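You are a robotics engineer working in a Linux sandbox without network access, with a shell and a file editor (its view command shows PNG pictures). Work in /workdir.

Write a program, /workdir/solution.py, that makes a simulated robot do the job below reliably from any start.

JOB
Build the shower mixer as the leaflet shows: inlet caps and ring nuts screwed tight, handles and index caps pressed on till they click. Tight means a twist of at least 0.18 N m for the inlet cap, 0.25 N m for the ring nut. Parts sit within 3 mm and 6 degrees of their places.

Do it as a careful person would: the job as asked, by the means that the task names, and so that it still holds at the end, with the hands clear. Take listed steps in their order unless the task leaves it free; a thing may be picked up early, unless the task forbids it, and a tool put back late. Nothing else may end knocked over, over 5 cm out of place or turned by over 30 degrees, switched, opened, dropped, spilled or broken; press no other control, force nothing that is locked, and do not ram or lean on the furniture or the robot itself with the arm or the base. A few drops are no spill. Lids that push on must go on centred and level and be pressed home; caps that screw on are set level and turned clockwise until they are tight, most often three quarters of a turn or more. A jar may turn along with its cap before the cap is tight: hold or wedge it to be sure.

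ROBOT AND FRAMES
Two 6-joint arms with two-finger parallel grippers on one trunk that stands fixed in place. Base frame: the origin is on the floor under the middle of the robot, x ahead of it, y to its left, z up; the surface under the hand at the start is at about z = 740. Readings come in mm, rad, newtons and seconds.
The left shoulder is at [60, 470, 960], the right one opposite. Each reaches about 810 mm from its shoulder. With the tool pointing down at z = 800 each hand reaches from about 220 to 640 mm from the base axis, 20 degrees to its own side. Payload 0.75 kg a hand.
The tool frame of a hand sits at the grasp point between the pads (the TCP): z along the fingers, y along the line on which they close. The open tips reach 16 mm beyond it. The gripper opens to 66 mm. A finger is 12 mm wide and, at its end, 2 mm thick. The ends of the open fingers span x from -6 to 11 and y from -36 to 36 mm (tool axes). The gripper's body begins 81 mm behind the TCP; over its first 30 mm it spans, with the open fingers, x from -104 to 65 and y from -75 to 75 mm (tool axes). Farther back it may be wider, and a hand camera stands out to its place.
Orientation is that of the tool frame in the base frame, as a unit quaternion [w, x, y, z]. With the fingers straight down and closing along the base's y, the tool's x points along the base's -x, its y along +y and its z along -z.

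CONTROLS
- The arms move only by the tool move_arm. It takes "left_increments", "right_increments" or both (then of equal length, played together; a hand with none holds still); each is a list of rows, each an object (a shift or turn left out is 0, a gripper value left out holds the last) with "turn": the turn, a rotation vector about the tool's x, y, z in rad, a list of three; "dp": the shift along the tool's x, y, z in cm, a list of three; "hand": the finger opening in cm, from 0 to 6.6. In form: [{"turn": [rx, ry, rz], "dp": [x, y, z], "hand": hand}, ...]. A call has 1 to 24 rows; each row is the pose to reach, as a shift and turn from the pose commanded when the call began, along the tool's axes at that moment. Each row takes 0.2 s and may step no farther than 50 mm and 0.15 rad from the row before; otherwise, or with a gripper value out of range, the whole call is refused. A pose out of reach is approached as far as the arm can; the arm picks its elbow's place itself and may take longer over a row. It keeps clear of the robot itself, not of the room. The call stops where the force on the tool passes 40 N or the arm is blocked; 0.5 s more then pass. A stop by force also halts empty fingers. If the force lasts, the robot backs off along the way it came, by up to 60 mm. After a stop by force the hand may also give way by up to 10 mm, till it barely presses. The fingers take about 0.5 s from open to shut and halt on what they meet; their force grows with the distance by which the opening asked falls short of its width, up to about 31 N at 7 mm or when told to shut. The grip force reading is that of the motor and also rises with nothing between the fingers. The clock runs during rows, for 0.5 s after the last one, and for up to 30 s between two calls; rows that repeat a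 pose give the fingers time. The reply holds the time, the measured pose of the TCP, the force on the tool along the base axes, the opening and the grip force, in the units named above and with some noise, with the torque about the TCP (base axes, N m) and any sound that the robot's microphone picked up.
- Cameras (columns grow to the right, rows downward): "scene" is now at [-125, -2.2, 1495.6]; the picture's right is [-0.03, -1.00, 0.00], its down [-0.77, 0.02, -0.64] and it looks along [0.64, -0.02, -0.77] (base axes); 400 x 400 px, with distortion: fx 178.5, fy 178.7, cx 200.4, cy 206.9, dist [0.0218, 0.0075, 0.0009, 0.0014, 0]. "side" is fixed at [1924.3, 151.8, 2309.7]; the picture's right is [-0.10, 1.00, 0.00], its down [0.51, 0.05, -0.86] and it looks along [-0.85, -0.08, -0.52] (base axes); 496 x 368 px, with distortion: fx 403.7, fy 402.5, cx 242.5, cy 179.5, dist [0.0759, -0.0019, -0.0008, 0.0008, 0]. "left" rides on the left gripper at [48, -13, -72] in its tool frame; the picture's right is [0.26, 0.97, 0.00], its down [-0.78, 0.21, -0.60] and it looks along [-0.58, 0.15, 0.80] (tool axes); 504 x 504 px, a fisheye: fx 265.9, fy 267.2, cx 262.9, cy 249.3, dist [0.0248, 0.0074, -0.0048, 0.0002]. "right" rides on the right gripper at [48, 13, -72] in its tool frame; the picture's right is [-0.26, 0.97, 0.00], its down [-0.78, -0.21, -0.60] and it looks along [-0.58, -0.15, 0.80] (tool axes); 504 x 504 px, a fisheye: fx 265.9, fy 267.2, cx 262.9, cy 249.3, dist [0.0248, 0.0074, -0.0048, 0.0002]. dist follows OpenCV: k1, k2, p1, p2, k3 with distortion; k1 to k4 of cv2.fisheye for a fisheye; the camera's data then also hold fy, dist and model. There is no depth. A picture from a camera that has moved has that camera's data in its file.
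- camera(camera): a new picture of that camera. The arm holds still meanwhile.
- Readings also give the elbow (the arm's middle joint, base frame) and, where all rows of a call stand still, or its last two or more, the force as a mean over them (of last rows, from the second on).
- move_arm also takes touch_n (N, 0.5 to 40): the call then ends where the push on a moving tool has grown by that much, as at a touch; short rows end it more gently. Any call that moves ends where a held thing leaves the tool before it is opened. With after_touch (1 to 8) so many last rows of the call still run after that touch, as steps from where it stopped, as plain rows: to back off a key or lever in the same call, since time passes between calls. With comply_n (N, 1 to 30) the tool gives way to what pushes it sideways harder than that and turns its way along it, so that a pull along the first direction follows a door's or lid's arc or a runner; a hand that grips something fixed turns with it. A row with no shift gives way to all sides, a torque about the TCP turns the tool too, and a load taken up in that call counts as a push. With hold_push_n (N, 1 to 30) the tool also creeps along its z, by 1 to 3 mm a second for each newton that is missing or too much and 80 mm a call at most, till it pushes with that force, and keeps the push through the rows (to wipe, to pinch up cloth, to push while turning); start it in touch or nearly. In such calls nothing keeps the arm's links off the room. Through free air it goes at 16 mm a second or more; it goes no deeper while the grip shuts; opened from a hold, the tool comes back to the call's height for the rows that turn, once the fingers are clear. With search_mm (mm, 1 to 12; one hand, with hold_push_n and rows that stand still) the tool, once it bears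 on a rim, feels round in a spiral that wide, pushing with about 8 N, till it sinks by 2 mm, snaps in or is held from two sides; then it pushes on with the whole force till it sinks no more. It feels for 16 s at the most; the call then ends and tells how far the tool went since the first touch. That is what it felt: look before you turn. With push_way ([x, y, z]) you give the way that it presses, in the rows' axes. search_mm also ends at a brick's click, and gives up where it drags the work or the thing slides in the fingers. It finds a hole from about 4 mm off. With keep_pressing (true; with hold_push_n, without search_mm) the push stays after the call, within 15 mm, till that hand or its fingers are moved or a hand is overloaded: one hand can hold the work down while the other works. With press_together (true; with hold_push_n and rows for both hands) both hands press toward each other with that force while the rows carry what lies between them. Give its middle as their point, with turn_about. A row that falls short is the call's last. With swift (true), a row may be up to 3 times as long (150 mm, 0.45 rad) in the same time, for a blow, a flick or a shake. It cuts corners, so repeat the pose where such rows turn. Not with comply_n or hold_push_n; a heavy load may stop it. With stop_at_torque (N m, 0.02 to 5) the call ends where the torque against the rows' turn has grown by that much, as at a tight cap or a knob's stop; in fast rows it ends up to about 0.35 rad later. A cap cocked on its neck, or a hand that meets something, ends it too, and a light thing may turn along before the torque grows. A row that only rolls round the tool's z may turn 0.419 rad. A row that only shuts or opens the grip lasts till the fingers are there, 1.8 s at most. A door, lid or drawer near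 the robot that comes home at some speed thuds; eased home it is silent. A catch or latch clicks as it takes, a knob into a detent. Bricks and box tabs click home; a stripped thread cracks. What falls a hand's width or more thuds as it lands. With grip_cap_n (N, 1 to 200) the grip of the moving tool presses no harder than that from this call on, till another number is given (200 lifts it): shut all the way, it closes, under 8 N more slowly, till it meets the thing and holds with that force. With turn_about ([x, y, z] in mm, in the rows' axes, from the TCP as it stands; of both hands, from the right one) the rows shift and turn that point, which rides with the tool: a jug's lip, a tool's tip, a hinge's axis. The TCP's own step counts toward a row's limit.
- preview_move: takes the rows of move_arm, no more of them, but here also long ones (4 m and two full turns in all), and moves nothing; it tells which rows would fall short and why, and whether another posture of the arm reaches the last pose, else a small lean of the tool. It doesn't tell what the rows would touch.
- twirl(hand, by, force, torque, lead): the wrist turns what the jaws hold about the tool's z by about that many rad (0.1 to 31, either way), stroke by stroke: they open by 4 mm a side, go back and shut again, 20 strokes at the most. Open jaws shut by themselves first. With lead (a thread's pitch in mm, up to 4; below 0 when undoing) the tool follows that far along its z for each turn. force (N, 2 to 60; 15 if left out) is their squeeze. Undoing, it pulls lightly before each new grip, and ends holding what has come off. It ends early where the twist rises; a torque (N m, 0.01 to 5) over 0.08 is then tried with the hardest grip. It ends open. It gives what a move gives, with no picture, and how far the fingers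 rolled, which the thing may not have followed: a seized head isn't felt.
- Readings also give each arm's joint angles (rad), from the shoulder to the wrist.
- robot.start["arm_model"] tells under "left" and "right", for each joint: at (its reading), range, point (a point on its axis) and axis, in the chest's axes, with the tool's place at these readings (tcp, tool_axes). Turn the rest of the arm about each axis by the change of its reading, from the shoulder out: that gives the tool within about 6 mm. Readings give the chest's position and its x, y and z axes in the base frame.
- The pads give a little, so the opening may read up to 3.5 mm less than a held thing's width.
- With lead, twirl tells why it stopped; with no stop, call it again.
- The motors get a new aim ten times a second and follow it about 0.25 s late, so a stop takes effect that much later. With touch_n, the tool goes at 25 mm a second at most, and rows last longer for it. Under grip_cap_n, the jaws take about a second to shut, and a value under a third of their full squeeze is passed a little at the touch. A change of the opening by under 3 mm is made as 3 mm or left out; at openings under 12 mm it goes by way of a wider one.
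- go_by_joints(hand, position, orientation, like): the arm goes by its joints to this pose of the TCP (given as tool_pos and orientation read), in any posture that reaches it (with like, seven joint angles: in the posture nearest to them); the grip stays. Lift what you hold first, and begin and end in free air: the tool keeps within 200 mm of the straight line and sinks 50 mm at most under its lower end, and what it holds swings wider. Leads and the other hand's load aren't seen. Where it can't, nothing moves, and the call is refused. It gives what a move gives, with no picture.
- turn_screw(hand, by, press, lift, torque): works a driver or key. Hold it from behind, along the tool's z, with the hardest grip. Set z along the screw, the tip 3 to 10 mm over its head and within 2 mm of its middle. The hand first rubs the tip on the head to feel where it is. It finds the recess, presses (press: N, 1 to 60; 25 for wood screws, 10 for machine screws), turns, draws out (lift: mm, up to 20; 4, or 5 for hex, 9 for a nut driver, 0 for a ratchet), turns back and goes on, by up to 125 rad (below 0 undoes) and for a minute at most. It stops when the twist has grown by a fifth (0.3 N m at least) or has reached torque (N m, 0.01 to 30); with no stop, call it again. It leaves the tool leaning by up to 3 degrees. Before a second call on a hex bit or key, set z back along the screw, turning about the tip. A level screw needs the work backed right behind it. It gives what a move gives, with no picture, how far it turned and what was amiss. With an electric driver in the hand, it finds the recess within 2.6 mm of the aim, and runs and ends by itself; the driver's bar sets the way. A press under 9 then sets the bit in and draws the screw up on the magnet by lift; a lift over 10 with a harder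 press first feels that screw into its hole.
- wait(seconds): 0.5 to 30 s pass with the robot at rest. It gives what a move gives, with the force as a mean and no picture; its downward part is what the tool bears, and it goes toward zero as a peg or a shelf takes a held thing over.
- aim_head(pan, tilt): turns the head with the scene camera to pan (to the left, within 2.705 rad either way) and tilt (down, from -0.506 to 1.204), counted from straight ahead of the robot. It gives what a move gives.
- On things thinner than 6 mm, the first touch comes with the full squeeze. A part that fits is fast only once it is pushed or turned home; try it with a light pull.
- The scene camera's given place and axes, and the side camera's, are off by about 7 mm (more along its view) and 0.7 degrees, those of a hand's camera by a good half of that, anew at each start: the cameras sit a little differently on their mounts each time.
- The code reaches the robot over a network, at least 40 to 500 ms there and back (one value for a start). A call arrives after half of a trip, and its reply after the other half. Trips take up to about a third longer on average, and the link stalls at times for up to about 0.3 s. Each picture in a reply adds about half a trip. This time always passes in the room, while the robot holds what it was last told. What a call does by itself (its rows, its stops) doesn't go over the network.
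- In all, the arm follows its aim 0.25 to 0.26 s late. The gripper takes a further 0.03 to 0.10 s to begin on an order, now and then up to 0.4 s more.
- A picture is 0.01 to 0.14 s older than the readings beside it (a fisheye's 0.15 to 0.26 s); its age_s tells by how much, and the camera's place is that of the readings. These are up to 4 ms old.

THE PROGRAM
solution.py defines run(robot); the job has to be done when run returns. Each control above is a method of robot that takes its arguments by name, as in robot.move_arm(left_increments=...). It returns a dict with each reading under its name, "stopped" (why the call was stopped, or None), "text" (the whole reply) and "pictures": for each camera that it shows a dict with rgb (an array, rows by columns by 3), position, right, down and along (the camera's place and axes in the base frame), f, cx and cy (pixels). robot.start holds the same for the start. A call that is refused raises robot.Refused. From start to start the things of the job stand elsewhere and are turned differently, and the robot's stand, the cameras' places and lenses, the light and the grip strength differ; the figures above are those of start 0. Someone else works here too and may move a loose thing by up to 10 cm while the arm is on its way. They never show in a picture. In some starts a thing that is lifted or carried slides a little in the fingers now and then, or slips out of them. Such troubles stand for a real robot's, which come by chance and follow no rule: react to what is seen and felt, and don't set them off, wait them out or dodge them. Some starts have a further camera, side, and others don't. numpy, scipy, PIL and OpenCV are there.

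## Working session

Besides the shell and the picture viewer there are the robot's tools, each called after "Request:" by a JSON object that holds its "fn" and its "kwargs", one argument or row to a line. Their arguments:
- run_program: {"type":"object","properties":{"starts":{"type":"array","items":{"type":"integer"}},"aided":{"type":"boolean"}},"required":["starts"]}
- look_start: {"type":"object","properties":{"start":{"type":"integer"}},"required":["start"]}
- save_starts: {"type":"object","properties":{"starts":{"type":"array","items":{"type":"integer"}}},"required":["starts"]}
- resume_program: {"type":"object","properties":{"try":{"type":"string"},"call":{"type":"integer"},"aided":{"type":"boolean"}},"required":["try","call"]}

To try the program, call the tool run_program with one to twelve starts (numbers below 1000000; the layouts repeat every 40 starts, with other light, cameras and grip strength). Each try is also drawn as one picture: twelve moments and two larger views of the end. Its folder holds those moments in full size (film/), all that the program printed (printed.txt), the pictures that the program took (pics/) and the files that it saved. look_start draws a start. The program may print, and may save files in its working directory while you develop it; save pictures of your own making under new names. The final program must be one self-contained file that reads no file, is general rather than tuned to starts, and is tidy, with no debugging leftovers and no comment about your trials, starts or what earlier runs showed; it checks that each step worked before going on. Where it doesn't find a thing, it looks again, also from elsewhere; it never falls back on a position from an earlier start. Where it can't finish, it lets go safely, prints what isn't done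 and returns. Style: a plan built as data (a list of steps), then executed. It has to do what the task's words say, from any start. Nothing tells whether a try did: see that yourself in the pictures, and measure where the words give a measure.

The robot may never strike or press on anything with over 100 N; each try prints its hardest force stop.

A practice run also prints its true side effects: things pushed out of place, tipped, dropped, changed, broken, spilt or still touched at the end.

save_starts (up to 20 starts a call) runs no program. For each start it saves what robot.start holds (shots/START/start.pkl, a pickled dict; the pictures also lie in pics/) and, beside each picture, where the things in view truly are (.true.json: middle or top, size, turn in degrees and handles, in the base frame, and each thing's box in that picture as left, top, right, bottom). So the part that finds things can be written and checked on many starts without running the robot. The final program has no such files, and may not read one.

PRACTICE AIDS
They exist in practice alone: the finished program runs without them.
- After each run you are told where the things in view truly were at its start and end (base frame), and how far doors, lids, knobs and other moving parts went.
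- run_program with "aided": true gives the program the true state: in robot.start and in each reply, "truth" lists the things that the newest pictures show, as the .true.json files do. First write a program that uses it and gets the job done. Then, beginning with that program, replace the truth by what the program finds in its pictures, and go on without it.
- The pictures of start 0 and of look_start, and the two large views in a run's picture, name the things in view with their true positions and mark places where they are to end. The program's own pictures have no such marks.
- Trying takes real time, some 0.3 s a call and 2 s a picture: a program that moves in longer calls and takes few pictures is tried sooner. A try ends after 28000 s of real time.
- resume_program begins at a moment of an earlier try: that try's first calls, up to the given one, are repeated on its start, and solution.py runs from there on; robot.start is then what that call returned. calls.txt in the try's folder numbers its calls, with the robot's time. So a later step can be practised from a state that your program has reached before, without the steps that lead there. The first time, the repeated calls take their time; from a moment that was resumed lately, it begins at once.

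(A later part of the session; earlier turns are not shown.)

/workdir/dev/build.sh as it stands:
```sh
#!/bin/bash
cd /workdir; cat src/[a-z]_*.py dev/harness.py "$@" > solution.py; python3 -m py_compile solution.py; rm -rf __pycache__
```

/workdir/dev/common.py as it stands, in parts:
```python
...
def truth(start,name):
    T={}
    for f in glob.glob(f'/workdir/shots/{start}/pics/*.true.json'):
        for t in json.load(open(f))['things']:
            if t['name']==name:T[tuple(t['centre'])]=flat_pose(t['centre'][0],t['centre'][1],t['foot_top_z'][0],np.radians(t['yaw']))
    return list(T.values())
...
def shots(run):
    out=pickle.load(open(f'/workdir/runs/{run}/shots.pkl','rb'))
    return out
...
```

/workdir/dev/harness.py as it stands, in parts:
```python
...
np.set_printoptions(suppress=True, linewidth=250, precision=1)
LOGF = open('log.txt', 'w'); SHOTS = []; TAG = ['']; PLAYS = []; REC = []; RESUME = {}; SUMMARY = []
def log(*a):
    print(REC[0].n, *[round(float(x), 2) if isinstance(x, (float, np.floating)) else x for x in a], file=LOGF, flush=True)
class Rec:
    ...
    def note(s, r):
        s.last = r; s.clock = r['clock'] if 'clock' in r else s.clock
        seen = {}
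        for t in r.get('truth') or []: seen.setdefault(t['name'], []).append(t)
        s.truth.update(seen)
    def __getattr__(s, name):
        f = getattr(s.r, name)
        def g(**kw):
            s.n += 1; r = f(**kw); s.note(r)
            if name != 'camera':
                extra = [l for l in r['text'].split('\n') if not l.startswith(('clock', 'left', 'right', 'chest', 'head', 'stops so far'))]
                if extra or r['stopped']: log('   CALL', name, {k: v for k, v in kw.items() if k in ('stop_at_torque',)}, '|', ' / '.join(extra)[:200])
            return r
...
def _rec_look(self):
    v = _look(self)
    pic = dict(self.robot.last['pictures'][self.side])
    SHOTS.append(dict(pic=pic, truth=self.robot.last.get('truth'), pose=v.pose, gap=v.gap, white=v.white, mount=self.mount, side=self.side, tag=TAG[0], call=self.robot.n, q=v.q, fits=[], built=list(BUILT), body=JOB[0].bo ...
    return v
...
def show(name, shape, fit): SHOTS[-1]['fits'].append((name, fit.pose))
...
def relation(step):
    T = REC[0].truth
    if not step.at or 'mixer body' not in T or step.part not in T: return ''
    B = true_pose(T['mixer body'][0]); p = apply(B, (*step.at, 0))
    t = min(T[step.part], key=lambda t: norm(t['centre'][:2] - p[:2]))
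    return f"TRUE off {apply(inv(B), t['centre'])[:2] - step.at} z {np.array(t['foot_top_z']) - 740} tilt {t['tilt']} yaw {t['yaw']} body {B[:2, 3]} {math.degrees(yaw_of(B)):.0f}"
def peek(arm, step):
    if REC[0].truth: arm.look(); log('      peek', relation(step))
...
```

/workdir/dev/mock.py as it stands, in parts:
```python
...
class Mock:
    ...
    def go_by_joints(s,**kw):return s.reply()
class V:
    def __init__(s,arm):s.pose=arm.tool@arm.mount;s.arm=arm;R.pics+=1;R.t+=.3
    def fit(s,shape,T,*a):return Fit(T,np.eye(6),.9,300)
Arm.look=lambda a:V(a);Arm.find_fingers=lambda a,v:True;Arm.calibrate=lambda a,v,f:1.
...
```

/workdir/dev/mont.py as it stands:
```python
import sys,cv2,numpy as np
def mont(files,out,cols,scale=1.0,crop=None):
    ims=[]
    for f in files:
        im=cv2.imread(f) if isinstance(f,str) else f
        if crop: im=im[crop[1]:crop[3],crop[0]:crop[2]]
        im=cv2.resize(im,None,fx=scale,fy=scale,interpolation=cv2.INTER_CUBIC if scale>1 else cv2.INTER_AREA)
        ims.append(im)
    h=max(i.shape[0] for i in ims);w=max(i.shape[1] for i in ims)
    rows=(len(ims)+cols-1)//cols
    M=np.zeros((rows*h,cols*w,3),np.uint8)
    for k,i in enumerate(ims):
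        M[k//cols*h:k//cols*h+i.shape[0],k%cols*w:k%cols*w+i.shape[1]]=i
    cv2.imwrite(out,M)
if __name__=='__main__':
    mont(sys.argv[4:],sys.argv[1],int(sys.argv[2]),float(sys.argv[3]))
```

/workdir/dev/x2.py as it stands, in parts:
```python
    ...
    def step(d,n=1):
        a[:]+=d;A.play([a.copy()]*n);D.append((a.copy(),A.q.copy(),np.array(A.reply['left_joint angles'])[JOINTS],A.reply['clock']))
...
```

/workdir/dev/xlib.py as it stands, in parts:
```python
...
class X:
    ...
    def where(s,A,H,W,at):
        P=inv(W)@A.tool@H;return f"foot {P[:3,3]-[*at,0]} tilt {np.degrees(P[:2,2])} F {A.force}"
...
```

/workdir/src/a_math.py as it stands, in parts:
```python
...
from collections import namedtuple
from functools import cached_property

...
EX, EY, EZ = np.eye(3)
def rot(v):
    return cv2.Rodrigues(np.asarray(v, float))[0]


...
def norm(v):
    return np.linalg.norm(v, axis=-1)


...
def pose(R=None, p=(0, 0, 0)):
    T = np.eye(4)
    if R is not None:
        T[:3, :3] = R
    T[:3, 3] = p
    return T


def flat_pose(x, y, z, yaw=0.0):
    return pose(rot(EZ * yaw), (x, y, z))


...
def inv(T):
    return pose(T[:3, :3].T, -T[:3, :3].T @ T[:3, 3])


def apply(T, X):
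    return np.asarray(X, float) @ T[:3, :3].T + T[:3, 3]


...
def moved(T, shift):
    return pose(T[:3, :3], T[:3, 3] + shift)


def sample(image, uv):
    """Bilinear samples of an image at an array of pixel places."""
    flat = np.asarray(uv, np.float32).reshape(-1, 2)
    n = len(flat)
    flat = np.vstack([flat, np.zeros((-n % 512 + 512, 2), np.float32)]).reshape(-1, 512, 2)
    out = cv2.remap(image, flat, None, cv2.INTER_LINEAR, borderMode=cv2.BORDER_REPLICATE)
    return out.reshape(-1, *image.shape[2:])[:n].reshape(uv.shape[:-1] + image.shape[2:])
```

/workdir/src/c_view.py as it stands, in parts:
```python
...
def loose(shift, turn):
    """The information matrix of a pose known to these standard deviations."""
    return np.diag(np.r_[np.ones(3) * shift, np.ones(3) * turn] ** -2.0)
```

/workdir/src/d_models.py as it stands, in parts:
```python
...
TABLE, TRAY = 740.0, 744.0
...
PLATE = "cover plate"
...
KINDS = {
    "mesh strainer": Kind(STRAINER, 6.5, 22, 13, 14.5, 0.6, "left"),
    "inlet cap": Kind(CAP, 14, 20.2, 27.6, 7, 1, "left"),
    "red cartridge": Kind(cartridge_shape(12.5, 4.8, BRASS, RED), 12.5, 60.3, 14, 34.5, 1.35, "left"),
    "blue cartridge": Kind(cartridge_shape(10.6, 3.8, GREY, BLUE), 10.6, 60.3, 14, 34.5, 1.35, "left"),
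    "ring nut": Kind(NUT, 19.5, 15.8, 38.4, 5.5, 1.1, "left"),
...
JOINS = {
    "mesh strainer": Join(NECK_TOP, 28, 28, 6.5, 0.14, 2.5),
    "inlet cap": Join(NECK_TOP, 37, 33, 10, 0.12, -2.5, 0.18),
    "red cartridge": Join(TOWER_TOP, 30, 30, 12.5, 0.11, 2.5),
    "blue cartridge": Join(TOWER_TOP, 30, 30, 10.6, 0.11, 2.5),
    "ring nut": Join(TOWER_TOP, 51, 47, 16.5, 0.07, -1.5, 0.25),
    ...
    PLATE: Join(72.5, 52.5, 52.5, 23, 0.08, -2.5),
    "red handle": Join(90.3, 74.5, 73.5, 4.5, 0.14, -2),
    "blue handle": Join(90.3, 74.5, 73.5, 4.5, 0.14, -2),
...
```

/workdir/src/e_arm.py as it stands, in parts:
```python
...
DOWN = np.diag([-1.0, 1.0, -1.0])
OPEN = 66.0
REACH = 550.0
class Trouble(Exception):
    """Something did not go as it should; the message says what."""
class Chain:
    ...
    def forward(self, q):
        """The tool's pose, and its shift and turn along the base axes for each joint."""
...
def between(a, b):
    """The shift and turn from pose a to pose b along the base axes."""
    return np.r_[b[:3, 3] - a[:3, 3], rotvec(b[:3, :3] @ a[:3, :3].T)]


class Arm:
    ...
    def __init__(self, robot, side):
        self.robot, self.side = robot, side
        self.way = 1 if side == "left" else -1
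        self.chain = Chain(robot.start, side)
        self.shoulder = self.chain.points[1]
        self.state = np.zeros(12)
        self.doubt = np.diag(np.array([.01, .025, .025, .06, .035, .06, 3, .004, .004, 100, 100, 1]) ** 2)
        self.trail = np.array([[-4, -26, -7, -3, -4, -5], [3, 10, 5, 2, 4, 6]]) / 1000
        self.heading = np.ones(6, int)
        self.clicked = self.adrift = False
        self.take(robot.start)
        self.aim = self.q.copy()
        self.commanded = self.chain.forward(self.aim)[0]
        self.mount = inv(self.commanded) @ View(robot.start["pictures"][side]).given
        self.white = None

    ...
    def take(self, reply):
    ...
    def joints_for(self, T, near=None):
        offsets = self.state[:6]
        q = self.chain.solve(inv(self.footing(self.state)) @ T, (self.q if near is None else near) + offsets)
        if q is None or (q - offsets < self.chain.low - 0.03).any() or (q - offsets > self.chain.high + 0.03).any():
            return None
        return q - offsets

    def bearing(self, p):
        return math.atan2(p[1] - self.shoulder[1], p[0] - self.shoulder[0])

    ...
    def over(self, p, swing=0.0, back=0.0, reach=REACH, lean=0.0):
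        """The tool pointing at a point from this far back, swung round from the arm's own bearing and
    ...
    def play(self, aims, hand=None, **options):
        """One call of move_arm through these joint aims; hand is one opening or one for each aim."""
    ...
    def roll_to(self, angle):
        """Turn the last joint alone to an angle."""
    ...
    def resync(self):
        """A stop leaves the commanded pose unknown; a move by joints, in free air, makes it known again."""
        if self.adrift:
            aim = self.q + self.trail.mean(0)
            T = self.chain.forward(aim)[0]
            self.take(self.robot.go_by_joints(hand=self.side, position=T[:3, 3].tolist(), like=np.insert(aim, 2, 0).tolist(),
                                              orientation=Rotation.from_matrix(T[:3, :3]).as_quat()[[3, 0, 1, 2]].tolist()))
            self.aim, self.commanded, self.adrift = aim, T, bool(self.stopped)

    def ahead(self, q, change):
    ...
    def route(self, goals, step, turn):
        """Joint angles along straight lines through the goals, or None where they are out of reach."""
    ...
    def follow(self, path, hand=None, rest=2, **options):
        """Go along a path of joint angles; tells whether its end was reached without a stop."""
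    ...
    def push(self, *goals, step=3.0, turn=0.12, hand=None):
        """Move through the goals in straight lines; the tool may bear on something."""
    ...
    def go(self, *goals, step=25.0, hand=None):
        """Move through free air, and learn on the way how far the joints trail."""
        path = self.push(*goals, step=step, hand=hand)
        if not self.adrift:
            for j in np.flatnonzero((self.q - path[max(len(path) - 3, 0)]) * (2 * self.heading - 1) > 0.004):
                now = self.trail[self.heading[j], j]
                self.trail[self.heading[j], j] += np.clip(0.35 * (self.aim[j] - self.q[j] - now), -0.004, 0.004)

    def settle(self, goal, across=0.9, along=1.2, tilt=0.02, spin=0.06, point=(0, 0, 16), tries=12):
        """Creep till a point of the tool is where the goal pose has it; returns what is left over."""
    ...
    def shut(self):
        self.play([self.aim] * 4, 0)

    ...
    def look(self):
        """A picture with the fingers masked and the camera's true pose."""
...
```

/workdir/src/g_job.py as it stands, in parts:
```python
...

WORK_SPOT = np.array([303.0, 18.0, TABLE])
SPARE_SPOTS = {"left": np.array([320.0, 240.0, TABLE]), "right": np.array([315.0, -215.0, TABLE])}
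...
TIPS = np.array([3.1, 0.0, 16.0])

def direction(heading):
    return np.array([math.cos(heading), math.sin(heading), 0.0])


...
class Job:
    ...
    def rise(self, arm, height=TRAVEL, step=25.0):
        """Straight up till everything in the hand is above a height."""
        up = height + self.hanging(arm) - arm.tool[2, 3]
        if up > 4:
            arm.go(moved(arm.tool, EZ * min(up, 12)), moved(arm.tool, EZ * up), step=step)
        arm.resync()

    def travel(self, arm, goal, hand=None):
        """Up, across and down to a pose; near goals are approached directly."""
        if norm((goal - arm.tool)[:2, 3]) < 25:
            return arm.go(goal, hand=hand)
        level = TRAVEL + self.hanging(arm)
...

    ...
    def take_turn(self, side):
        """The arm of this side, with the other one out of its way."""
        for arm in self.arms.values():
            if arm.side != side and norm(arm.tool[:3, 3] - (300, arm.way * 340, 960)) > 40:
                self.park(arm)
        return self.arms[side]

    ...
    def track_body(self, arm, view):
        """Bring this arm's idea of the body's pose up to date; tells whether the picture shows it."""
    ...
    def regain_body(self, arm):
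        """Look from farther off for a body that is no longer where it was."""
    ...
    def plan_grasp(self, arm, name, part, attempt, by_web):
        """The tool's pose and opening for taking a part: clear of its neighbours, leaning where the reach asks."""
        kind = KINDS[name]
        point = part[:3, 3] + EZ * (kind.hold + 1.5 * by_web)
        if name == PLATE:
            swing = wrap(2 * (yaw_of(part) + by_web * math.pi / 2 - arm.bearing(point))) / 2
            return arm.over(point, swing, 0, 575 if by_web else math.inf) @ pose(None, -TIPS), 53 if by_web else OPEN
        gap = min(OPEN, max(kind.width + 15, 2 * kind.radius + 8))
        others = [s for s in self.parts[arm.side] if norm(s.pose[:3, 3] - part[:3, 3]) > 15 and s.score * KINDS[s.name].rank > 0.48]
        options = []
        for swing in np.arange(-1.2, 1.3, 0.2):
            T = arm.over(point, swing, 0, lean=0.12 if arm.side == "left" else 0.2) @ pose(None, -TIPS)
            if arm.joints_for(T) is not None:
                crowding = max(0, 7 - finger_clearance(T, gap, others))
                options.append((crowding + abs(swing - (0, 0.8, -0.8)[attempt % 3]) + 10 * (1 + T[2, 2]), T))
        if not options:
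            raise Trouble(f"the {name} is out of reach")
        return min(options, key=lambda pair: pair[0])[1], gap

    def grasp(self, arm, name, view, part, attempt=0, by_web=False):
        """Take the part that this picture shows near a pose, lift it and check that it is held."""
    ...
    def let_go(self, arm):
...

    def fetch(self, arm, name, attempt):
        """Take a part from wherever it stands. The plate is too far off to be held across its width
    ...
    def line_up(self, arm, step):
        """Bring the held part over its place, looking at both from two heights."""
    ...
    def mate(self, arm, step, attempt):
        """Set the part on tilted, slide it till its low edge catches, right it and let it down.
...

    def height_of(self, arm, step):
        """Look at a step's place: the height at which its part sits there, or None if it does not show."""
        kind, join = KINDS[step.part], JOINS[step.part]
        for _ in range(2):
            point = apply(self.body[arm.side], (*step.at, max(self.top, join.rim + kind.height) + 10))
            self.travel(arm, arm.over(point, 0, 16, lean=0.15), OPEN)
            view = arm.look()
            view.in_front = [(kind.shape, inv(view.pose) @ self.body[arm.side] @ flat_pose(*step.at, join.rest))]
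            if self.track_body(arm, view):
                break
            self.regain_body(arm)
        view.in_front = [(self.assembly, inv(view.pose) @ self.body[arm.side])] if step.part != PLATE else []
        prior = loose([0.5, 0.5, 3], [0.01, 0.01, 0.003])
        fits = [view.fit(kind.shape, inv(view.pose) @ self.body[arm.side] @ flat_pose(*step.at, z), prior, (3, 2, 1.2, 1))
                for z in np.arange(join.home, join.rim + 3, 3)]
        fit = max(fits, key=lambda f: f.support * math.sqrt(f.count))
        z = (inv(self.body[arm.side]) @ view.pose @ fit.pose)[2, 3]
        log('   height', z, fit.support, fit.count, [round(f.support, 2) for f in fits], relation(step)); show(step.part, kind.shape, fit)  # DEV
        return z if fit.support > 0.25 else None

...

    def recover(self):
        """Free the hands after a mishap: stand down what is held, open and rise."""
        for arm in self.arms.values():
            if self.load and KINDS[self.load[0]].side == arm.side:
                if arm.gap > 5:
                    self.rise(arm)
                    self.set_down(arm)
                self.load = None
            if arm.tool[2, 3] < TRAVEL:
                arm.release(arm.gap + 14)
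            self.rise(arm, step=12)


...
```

View /workdir/runs/018_start12/film.png

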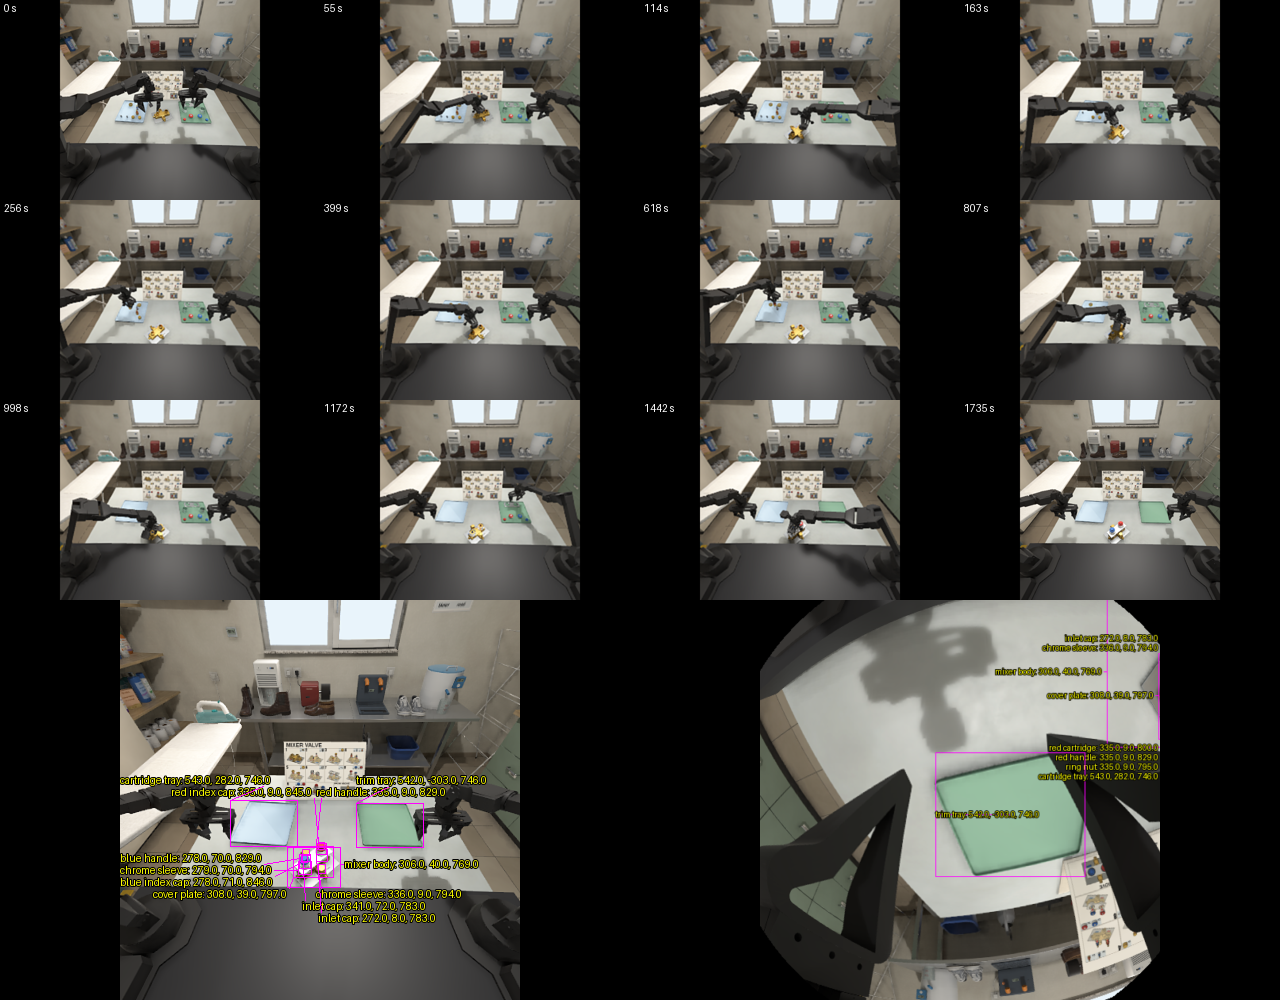

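```bash
cd /workdir; cp -r src dev/src_018; python3 - <<'E'
import re
def sub(f,a,b):
    s=open(f).read(); assert s.count(a)==1,(f,a,s.count(a)); open(f,'w').write(s.replace(a,b))
f='src/e_arm.py'
sub(f,'''np.array([[-4, -26, -7, -3, -4, -5], [3, 10, 5, 2, 4, 6]]) / 1000''','''np.array([[-2, -42, -11, -2, -4, -2], [2, -4, 3, 2, 3, 2]]) / 1000''')
sub(f,'''        self.clicked = self.adrift = False
''','''        self.clicked, self.adrift = False, True
''')
sub(f,'''        """A stop leaves the commanded pose unknown; a move by joints, in free air, makes it known again."""
        if self.adrift:
            aim = self.q + self.trail.mean(0)
            T = self.chain.forward(aim)[0]
            self.take(self.robot.go_by_joints(hand=self.side, position=T[:3, 3].tolist(), like=np.insert(aim, 2, 0).tolist(),
                                              orientation=Rotation.from_matrix(T[:3, :3]).as_quat()[[3, 0, 1, 2]].tolist()))
            self.aim, self.commanded, self.adrift = aim, T, bool(self.stopped)
''','''        """At first and after a stop the commanded pose is not known; a move by joints, in free air, sets it."""
        if not self.adrift:
            return
        aim = self.q + self.trail.mean(0)
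        T = self.chain.forward(aim)[0]
        quaternion = Rotation.from_matrix(T[:3, :3]).as_quat()[[3, 0, 1, 2]]
        with suppress(self.robot.Refused):
            self.take(self.robot.go_by_joints(hand=self.side, position=T[:3, 3].tolist(),
                                              orientation=quaternion.tolist(), like=np.insert(aim, 2, 0).tolist()))
            self.aim, self.commanded, self.adrift = aim, T, bool(self.stopped)
''')
sub(f,'''        if not self.adrift:
            for j in np.flatnonzero((self.q - path[max(len(path) - 3, 0)]) * (2 * self.heading - 1) > 0.004):
                now = self.trail[self.heading[j], j]
                self.trail[self.heading[j], j] += np.clip(0.35 * (self.aim[j] - self.q[j] - now), -0.004, 0.004)
''','''        self.learn_trail(path[max(len(path) - 3, 0)])

    def learn_trail(self, before):
        """Learn how far the joints trail from those that have just come from these angles."""
        for j in np.flatnonzero((self.q - before) * (2 * self.heading - 1) > 0.003):
            way = self.heading[j]
            news = np.clip(self.aim[j] - self.q[j] - self.trail[way, j], -0.01, 0.01)
            self.trail[:, j] += news * np.where([way == 0, way == 1], 0.35, 0.15)
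        self.trail += np.outer([-0.5, 0.5], np.maximum(0.002 - (self.trail[1] - self.trail[0]), 0))
''')
sub(f,'''"""Move through free air, and learn on the way how far the joints trail."""''','''"""Move through free air."""''')
sub('src/a_math.py','from functools','from contextlib import suppress\nfrom functools')
f='src/d_models.py'
s=open(f).read().replace('4.5, 0.14, -2)','4.5, 0.2, -2)');open(f,'w').write(s)
f='src/g_job.py'
sub(f,'[303.0, 18.0, TABLE]','[303.0, 8.0, TABLE]')
sub(f,'''"left" else 0.2)''','''"left" else 0.28)''')
sub(f,'''        for arm in self.arms.values():
            if arm.side != side and''','''        for arm in self.arms.values():
            arm.resync()
            if arm.side != side and''')
s=open(f).read()
a=s.index('    def height_of(');b=s.index('    def recover(')
s=s[:a]+'''    def view_seat(self, arm, step, swing):
        """Look at a step's place from one side, and fit its part there at any height."""
        kind, join = KINDS[step.part], JOINS[step.part]
        for _ in range(2):
            point = apply(self.body[arm.side], (*step.at, max(self.top, join.rim + kind.height) + 10))
            self.travel(arm, arm.over(point, swing, 16, 570 if swing else REACH, 0.15), OPEN)
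            view = arm.look()
            view.in_front = [(kind.shape, inv(view.pose) @ self.body[arm.side] @ flat_pose(*step.at, join.rest))]
            if self.track_body(arm, view):
                break
            self.regain_body(arm)
        body = inv(view.pose) @ self.body[arm.side]
        view.in_front = [(self.assembly, body)] if step.part != PLATE else []
        prior = loose([0.5, 0.5, 3], [0.01, 0.01, 0.003])
        fits = [view.fit(kind.shape, body @ flat_pose(*step.at, z), prior, (3, 2, 1.2, 1))
                for z in np.arange(join.home, join.rim + 3, 3)]
        fit = max(fits, key=lambda f: f.support * math.sqrt(f.count))
        log('   height', (inv(body) @ fit.pose)[2, 3], fit.support, fit.count, [round(f.support, 2) for f in fits], relation(step)); show(step.part, kind.shape, fit)  # DEV
        return Seat(fit.support, (inv(body) @ fit.pose)[2, 3], view.pose @ fit.pose, view)

    def inspect(self, arm, step, most):
        """How a step's part sits on its place, or None if it is not there. Unless it plainly sits no
        higher than this, it is looked at from other sides too."""
        seats = []
        for swing in (0, 0.8, -0.8):
            seats.append(self.view_seat(arm, step, swing))
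            if seats[-1].support > 0.3 and seats[-1].height <= most:
                return seats[-1]
        best = max(seats, key=lambda seat: seat.support)
        return best if best.support > 0.3 else None

    def confirm(self, arm, step, most):
        seat = self.inspect(arm, step, most)
        if seat is None:
            raise Trouble(f"the {step.part} is not on its place")
        if seat.height > most:
            raise Trouble(f"the {step.part} sits too high")

    def put_on(self, step, attempt):
        """Fetch a part and put it on its place, unless it is there already; returns its arm."""
        arm, most = self.take_turn(KINDS[step.part].side), JOINS[step.part].rest + 4
        seat = self.inspect(arm, step, most) if attempt else None
        if seat and seat.height <= most:
            return arm
        arm.clicked = False
        if seat:
            self.grasp(arm, step.part, seat.view, seat.pose)
        else:
            self.fetch(arm, step.part, attempt)
        for again in range(5):
            self.line_up(arm, step)
            if self.mate(arm, step, again):
                self.let_go(arm)
                self.confirm(arm, step, most)
                return arm
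        raise Trouble(f"the {step.part} does not go on")

    def screw_on(self, step, attempt):
        """Put a part on its thread and turn it clockwise, stroke by stroke, till it stops. It is then
        pulled tight in two more grips, in each of which the fingers slip round it."""
        arm, kind, join = self.put_on(step, attempt), KINDS[step.part], JOINS[step.part]
        point = apply(self.body[arm.side], (*step.at, join.home + 4.5))
        gap, twists = kind.width + 16, []

        def at(roll, z=0.0):
            return pose(rot(EZ * (arm.bearing(point) + roll)) @ DOWN, point + EZ * z) @ pose(None, -TIPS)

        def grip(wrist):
            arm.push(at(arm.q[5] - offset), step=5)
            arm.roll_to(wrist + 0.05)
            arm.push(at(wrist - offset))
            arm.settle(at(wrist - offset))
            arm.shut()
            log('   regrip', arm.gap, offset)  # DEV
            if abs(arm.gap - kind.width + 1) > 3:
                raise Trouble(f"the fingers did not close on the {step.part}")

        def turn(start, end, pace, **options):
            path = [arm.joints_for(at(start - offset, -1.5))]
            for wrist in np.linspace(start, end, math.ceil((start - end) / pace) + 1)[1:]:
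                path.append(arm.joints_for(at(wrist - offset, -1.5), path[-1]))
            return arm.follow(path, **options)

        def strain():
            """Turn on slowly; returns the greatest twist felt."""
            felt = []
            for wrist in arm.q[5] - np.arange(4) * 0.1:
                turn(wrist, wrist - 0.1, 0.025)
                felt.append(arm.moment[2])
                log('      twist', arm.moment[2], arm.gap, arm.q[5], between(at(wrist - offset - 0.1), arm.tool)[:3], arm.force)  # DEV
            peek(arm, step)  # DEV
            return max(felt)

        arm.go(at(0, kind.height + 8), hand=gap)
        arm.settle(at(0, kind.height + 8), 2.5, 4, tries=5)
        offset, strokes = arm.joints_for(at(0))[5], np.linspace(2.8, -2.45, 4)
        for _ in range(10):
            if twists:
                grip(offset + 0.2)
                twists.append(strain())
            else:
                grip(strokes[0])
                if not all(turn(a, b, 0.13, rest=0, stop_at_torque=0.15) for a, b in zip(strokes, strokes[1:])):
                    twists = [felt for felt in [strain()] if felt > 0.15]
            arm.play([arm.aim] * 2, gap)
            if len(twists) > 1 and max(twists) > join.twist + 0.07 or len(twists) > 3:
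                break
        self.rise(arm, point[2] + max(kind.height, self.top - join.home) + 5, 8)
        log('   twists', *twists)  # DEV
        if max(twists, default=0) < join.twist:
            raise Trouble(f"the {step.part} does not get tight")
        self.confirm(arm, step, join.home + 2.5)

    def press_on(self, step, attempt):
        """Put a part on and press it firmly with the shut fingertips till it has clicked."""
        arm, kind, join = self.put_on(step, attempt), KINDS[step.part], JOINS[step.part]
        touch = arm.over(apply(self.body[arm.side], (*step.at, join.rest + kind.height))) @ pose(None, -TIPS)
        arm.go(moved(touch, EZ * 12), hand=0)
        arm.go(moved(touch, EZ * 4), step=4)
        arm.settle(moved(touch, EZ * 4), 1.2, 2)
        drift = np.zeros(3)
        for depth in range(8, 50, 4):
            path = arm.route([moved(touch, drift - EZ * depth)], 8, 0.1)
            pressed = path is not None and arm.follow(path[:1] + path[-1:])
            drift += 0.6 * between(arm.tool, touch)[:3] * [1, 1, 0]
            log('      press', depth, between(touch, arm.tool)[:3], arm.force, arm.clicked)  # DEV
            if not pressed or arm.force[2] > (24 if arm.clicked else 34):
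                break
        arm.push(moved(touch, EZ * 15), step=8)
        arm.resync()
        if not arm.clicked:
            raise Trouble(f"the {step.part} does not click")
        self.confirm(arm, step, join.home + 2.5)

'''+s[b:]
s=s.replace('''def direction(heading):''','''Seat = namedtuple("Seat", "support height pose view")


def direction(heading):''').replace('''16.0])


Seat''','''16.0])
Seat''')
open(f,'w').write(s)
f='dev/harness.py'
sub(f,"pic = dict(self.robot.last['pictures'][self.side])","pic = {k: x for k, x in self.robot.last['pictures'][self.side].items() if k != 'rgb'}")
sub(f,"        s.truth.update(seen)\n","""        s.truth.update(seen)
        for name, ts in seen.items():
            for t in ts:
                old = KNOWN.setdefault(name, [])
                if not any(norm(np.array(t['centre']) - c) < 5 for c in old):
                    if len(old) >= (2 if name in ('mesh strainer', 'inlet cap', 'ring nut', 'chrome sleeve') else 1) and (t['foot_top_z'][0] < 750 or name not in KINDS): log('MOVED', name, t['centre'], t['foot_top_z'], 'tilt', t['tilt'], 'from', old[0])
                    if t['foot_top_z'][0] < 750 or name not in KINDS: old.append(np.array(t['centre']))
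""")
sub(f,"SUMMARY = []","KNOWN = {}")
sub(f,"print(REC[0].n,","print(REC[0].n if REC else 0,")
sub('dev/common.py',"""    return out
def mkview(s):
""","""    for s in out:s['run']=run
    return out
def mkview(s):
    if 'rgb' not in s['pic']:s['pic']['rgb']=cv2.imread(f"/workdir/runs/{s['run']}/pics/{s['call']:03d}_{s['side']}.png")[...,::-1].copy()
""")
E
cd dev; python3 - <<'E'
from common import *
S=shots('018_start12');s=S[60];a=s['pic'].pop('rgb');mkview(s);print(s['call'],np.abs(a.astype(int)-s['pic']['rgb']).max())
E
sed -i 's/    def fit(s,shape,T,\*a):return Fit(T,np.eye(6),.9,300)/    def fit(s,shape,T,*a):return Fit(T,np.eye(6),.9,300)/' mock.py; python3 mock.py 0 1 2 12 22 30
```

```text
0 562 124 1211 The mixer is built.
1 555 124 1200 The mixer is built.
2 555 125 1204 The mixer is built.
12 560 124 1207 The mixer is built.
22 546 125 1185 mesh strainer: no mesh strainer is to be seen | The mixer is built.
30 571 124 1228 The mixer is built.
mesh strainer [0.12 0.12]; inlet cap [0.12 0.13]; red cartridge [0.12 0.12]; blue cartridge [0.12 0.13]; ring nut [0.19 0.32]; chrome sleeve [0.28 0.29]; cover platew [0.1  0.22]; cover plate [0. 0.]; red handle [0.28 0.29]; blue handle [0.28 0.28]; red index cap [0.28 0.29]; blue index cap [0.28 0.28]; [ WARN:0@0.283] global loadsave.cpp:275 findDecoder imread_('/workdir/runs/018_start12/pics/302_left.png'): can't open/read file: check file path/integrity
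Traceback (most recent call last):
  File "<stdin>", line 2, in <module>
  File "/workdir/dev/common.py", line 45, in mkview
    if 'rgb' not in s['pic']:s['pic']['rgb']=cv2.imread(f"/workdir/runs/{s['run']}/pics/{s['call']:03d}_{s['side']}.png")[...,::-1].copy()
                                             ~~~~~~~~~~~~~~~~~~~~~~~~~~~~~~~~~~~~~~~~~~~~~~~~~~~~~~~~~~~~~~~~~~~~~~~~~~~~^^^^^^^^^^
TypeError: 'NoneType' object is not subscriptable
```

```bash
cd /workdir/runs/018_start12; ls pics | grep png | sed -n '5,200p' | tr '\n' ' ' | cut -c1-700; ls pics | wc -l; grep -c camera calls.txt; grep camera calls.txt | head -5
```

```text
004_left.png 006_left.png 009_left.png 011_left.png 014_left.png 016_left.png 019_left.png 021_left.png 024_left.png 026_left.png 029_left.png 031_left.png 034_left.png 036_left.png 051_left.png 053_left.png 056_left.png 058_left.png 061_left.png 063_left.png 067_right.png 070_right.png 072_right.png 075_right.png 077_right.png 080_right.png 085_left.png 087_left.png 090_left.png 093_left.png 095_left.png 1004_right.png 1010_right.png 1013_right.png 1015_right.png 1030_right.png 1033_right.png 1035_right.png 103_left.png 1050_right.png 1061_right.png 106_left.png 108_left.png 123_left.png 127_left.png 129_left.png 138_left.png 140_left.png 143_left.png 157_left.png 161_left.png 163_left.png 
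368
180
3 5.9 s camera
5 8.9 s camera
7 13.1 s camera
9 16.7 s camera
11 21.7 s camera
```

```bash
cd /workdir/dev; python3 - <<'E'
s=open('common.py').read()
s=s.replace("    for s in out:s['run']=run\n","    F=sorted((f for f in glob.glob(f'/workdir/runs/{run}/pics/*.png') if not os.path.basename(f).startswith('000')),key=lambda f:int(os.path.basename(f).split('_')[0]))\n    for s,f in zip(out,F[len(F)-len(out):]):s['file']=f\n")
s=s.replace('''cv2.imread(f"/workdir/runs/{s['run']}/pics/{s['call']:03d}_{s['side']}.png")''',"cv2.imread(s['file'])")
open('common.py','w').write(s)
E
python3 - <<'E'
from common import *
S=shots('018_start12');s=S[60];a=s['pic'].pop('rgb');mkview(s);print(s['call'],np.abs(a.astype(int)-s['pic']['rgb']).max())
E
cd ..; dev/build.sh
```

```text
302 0
```

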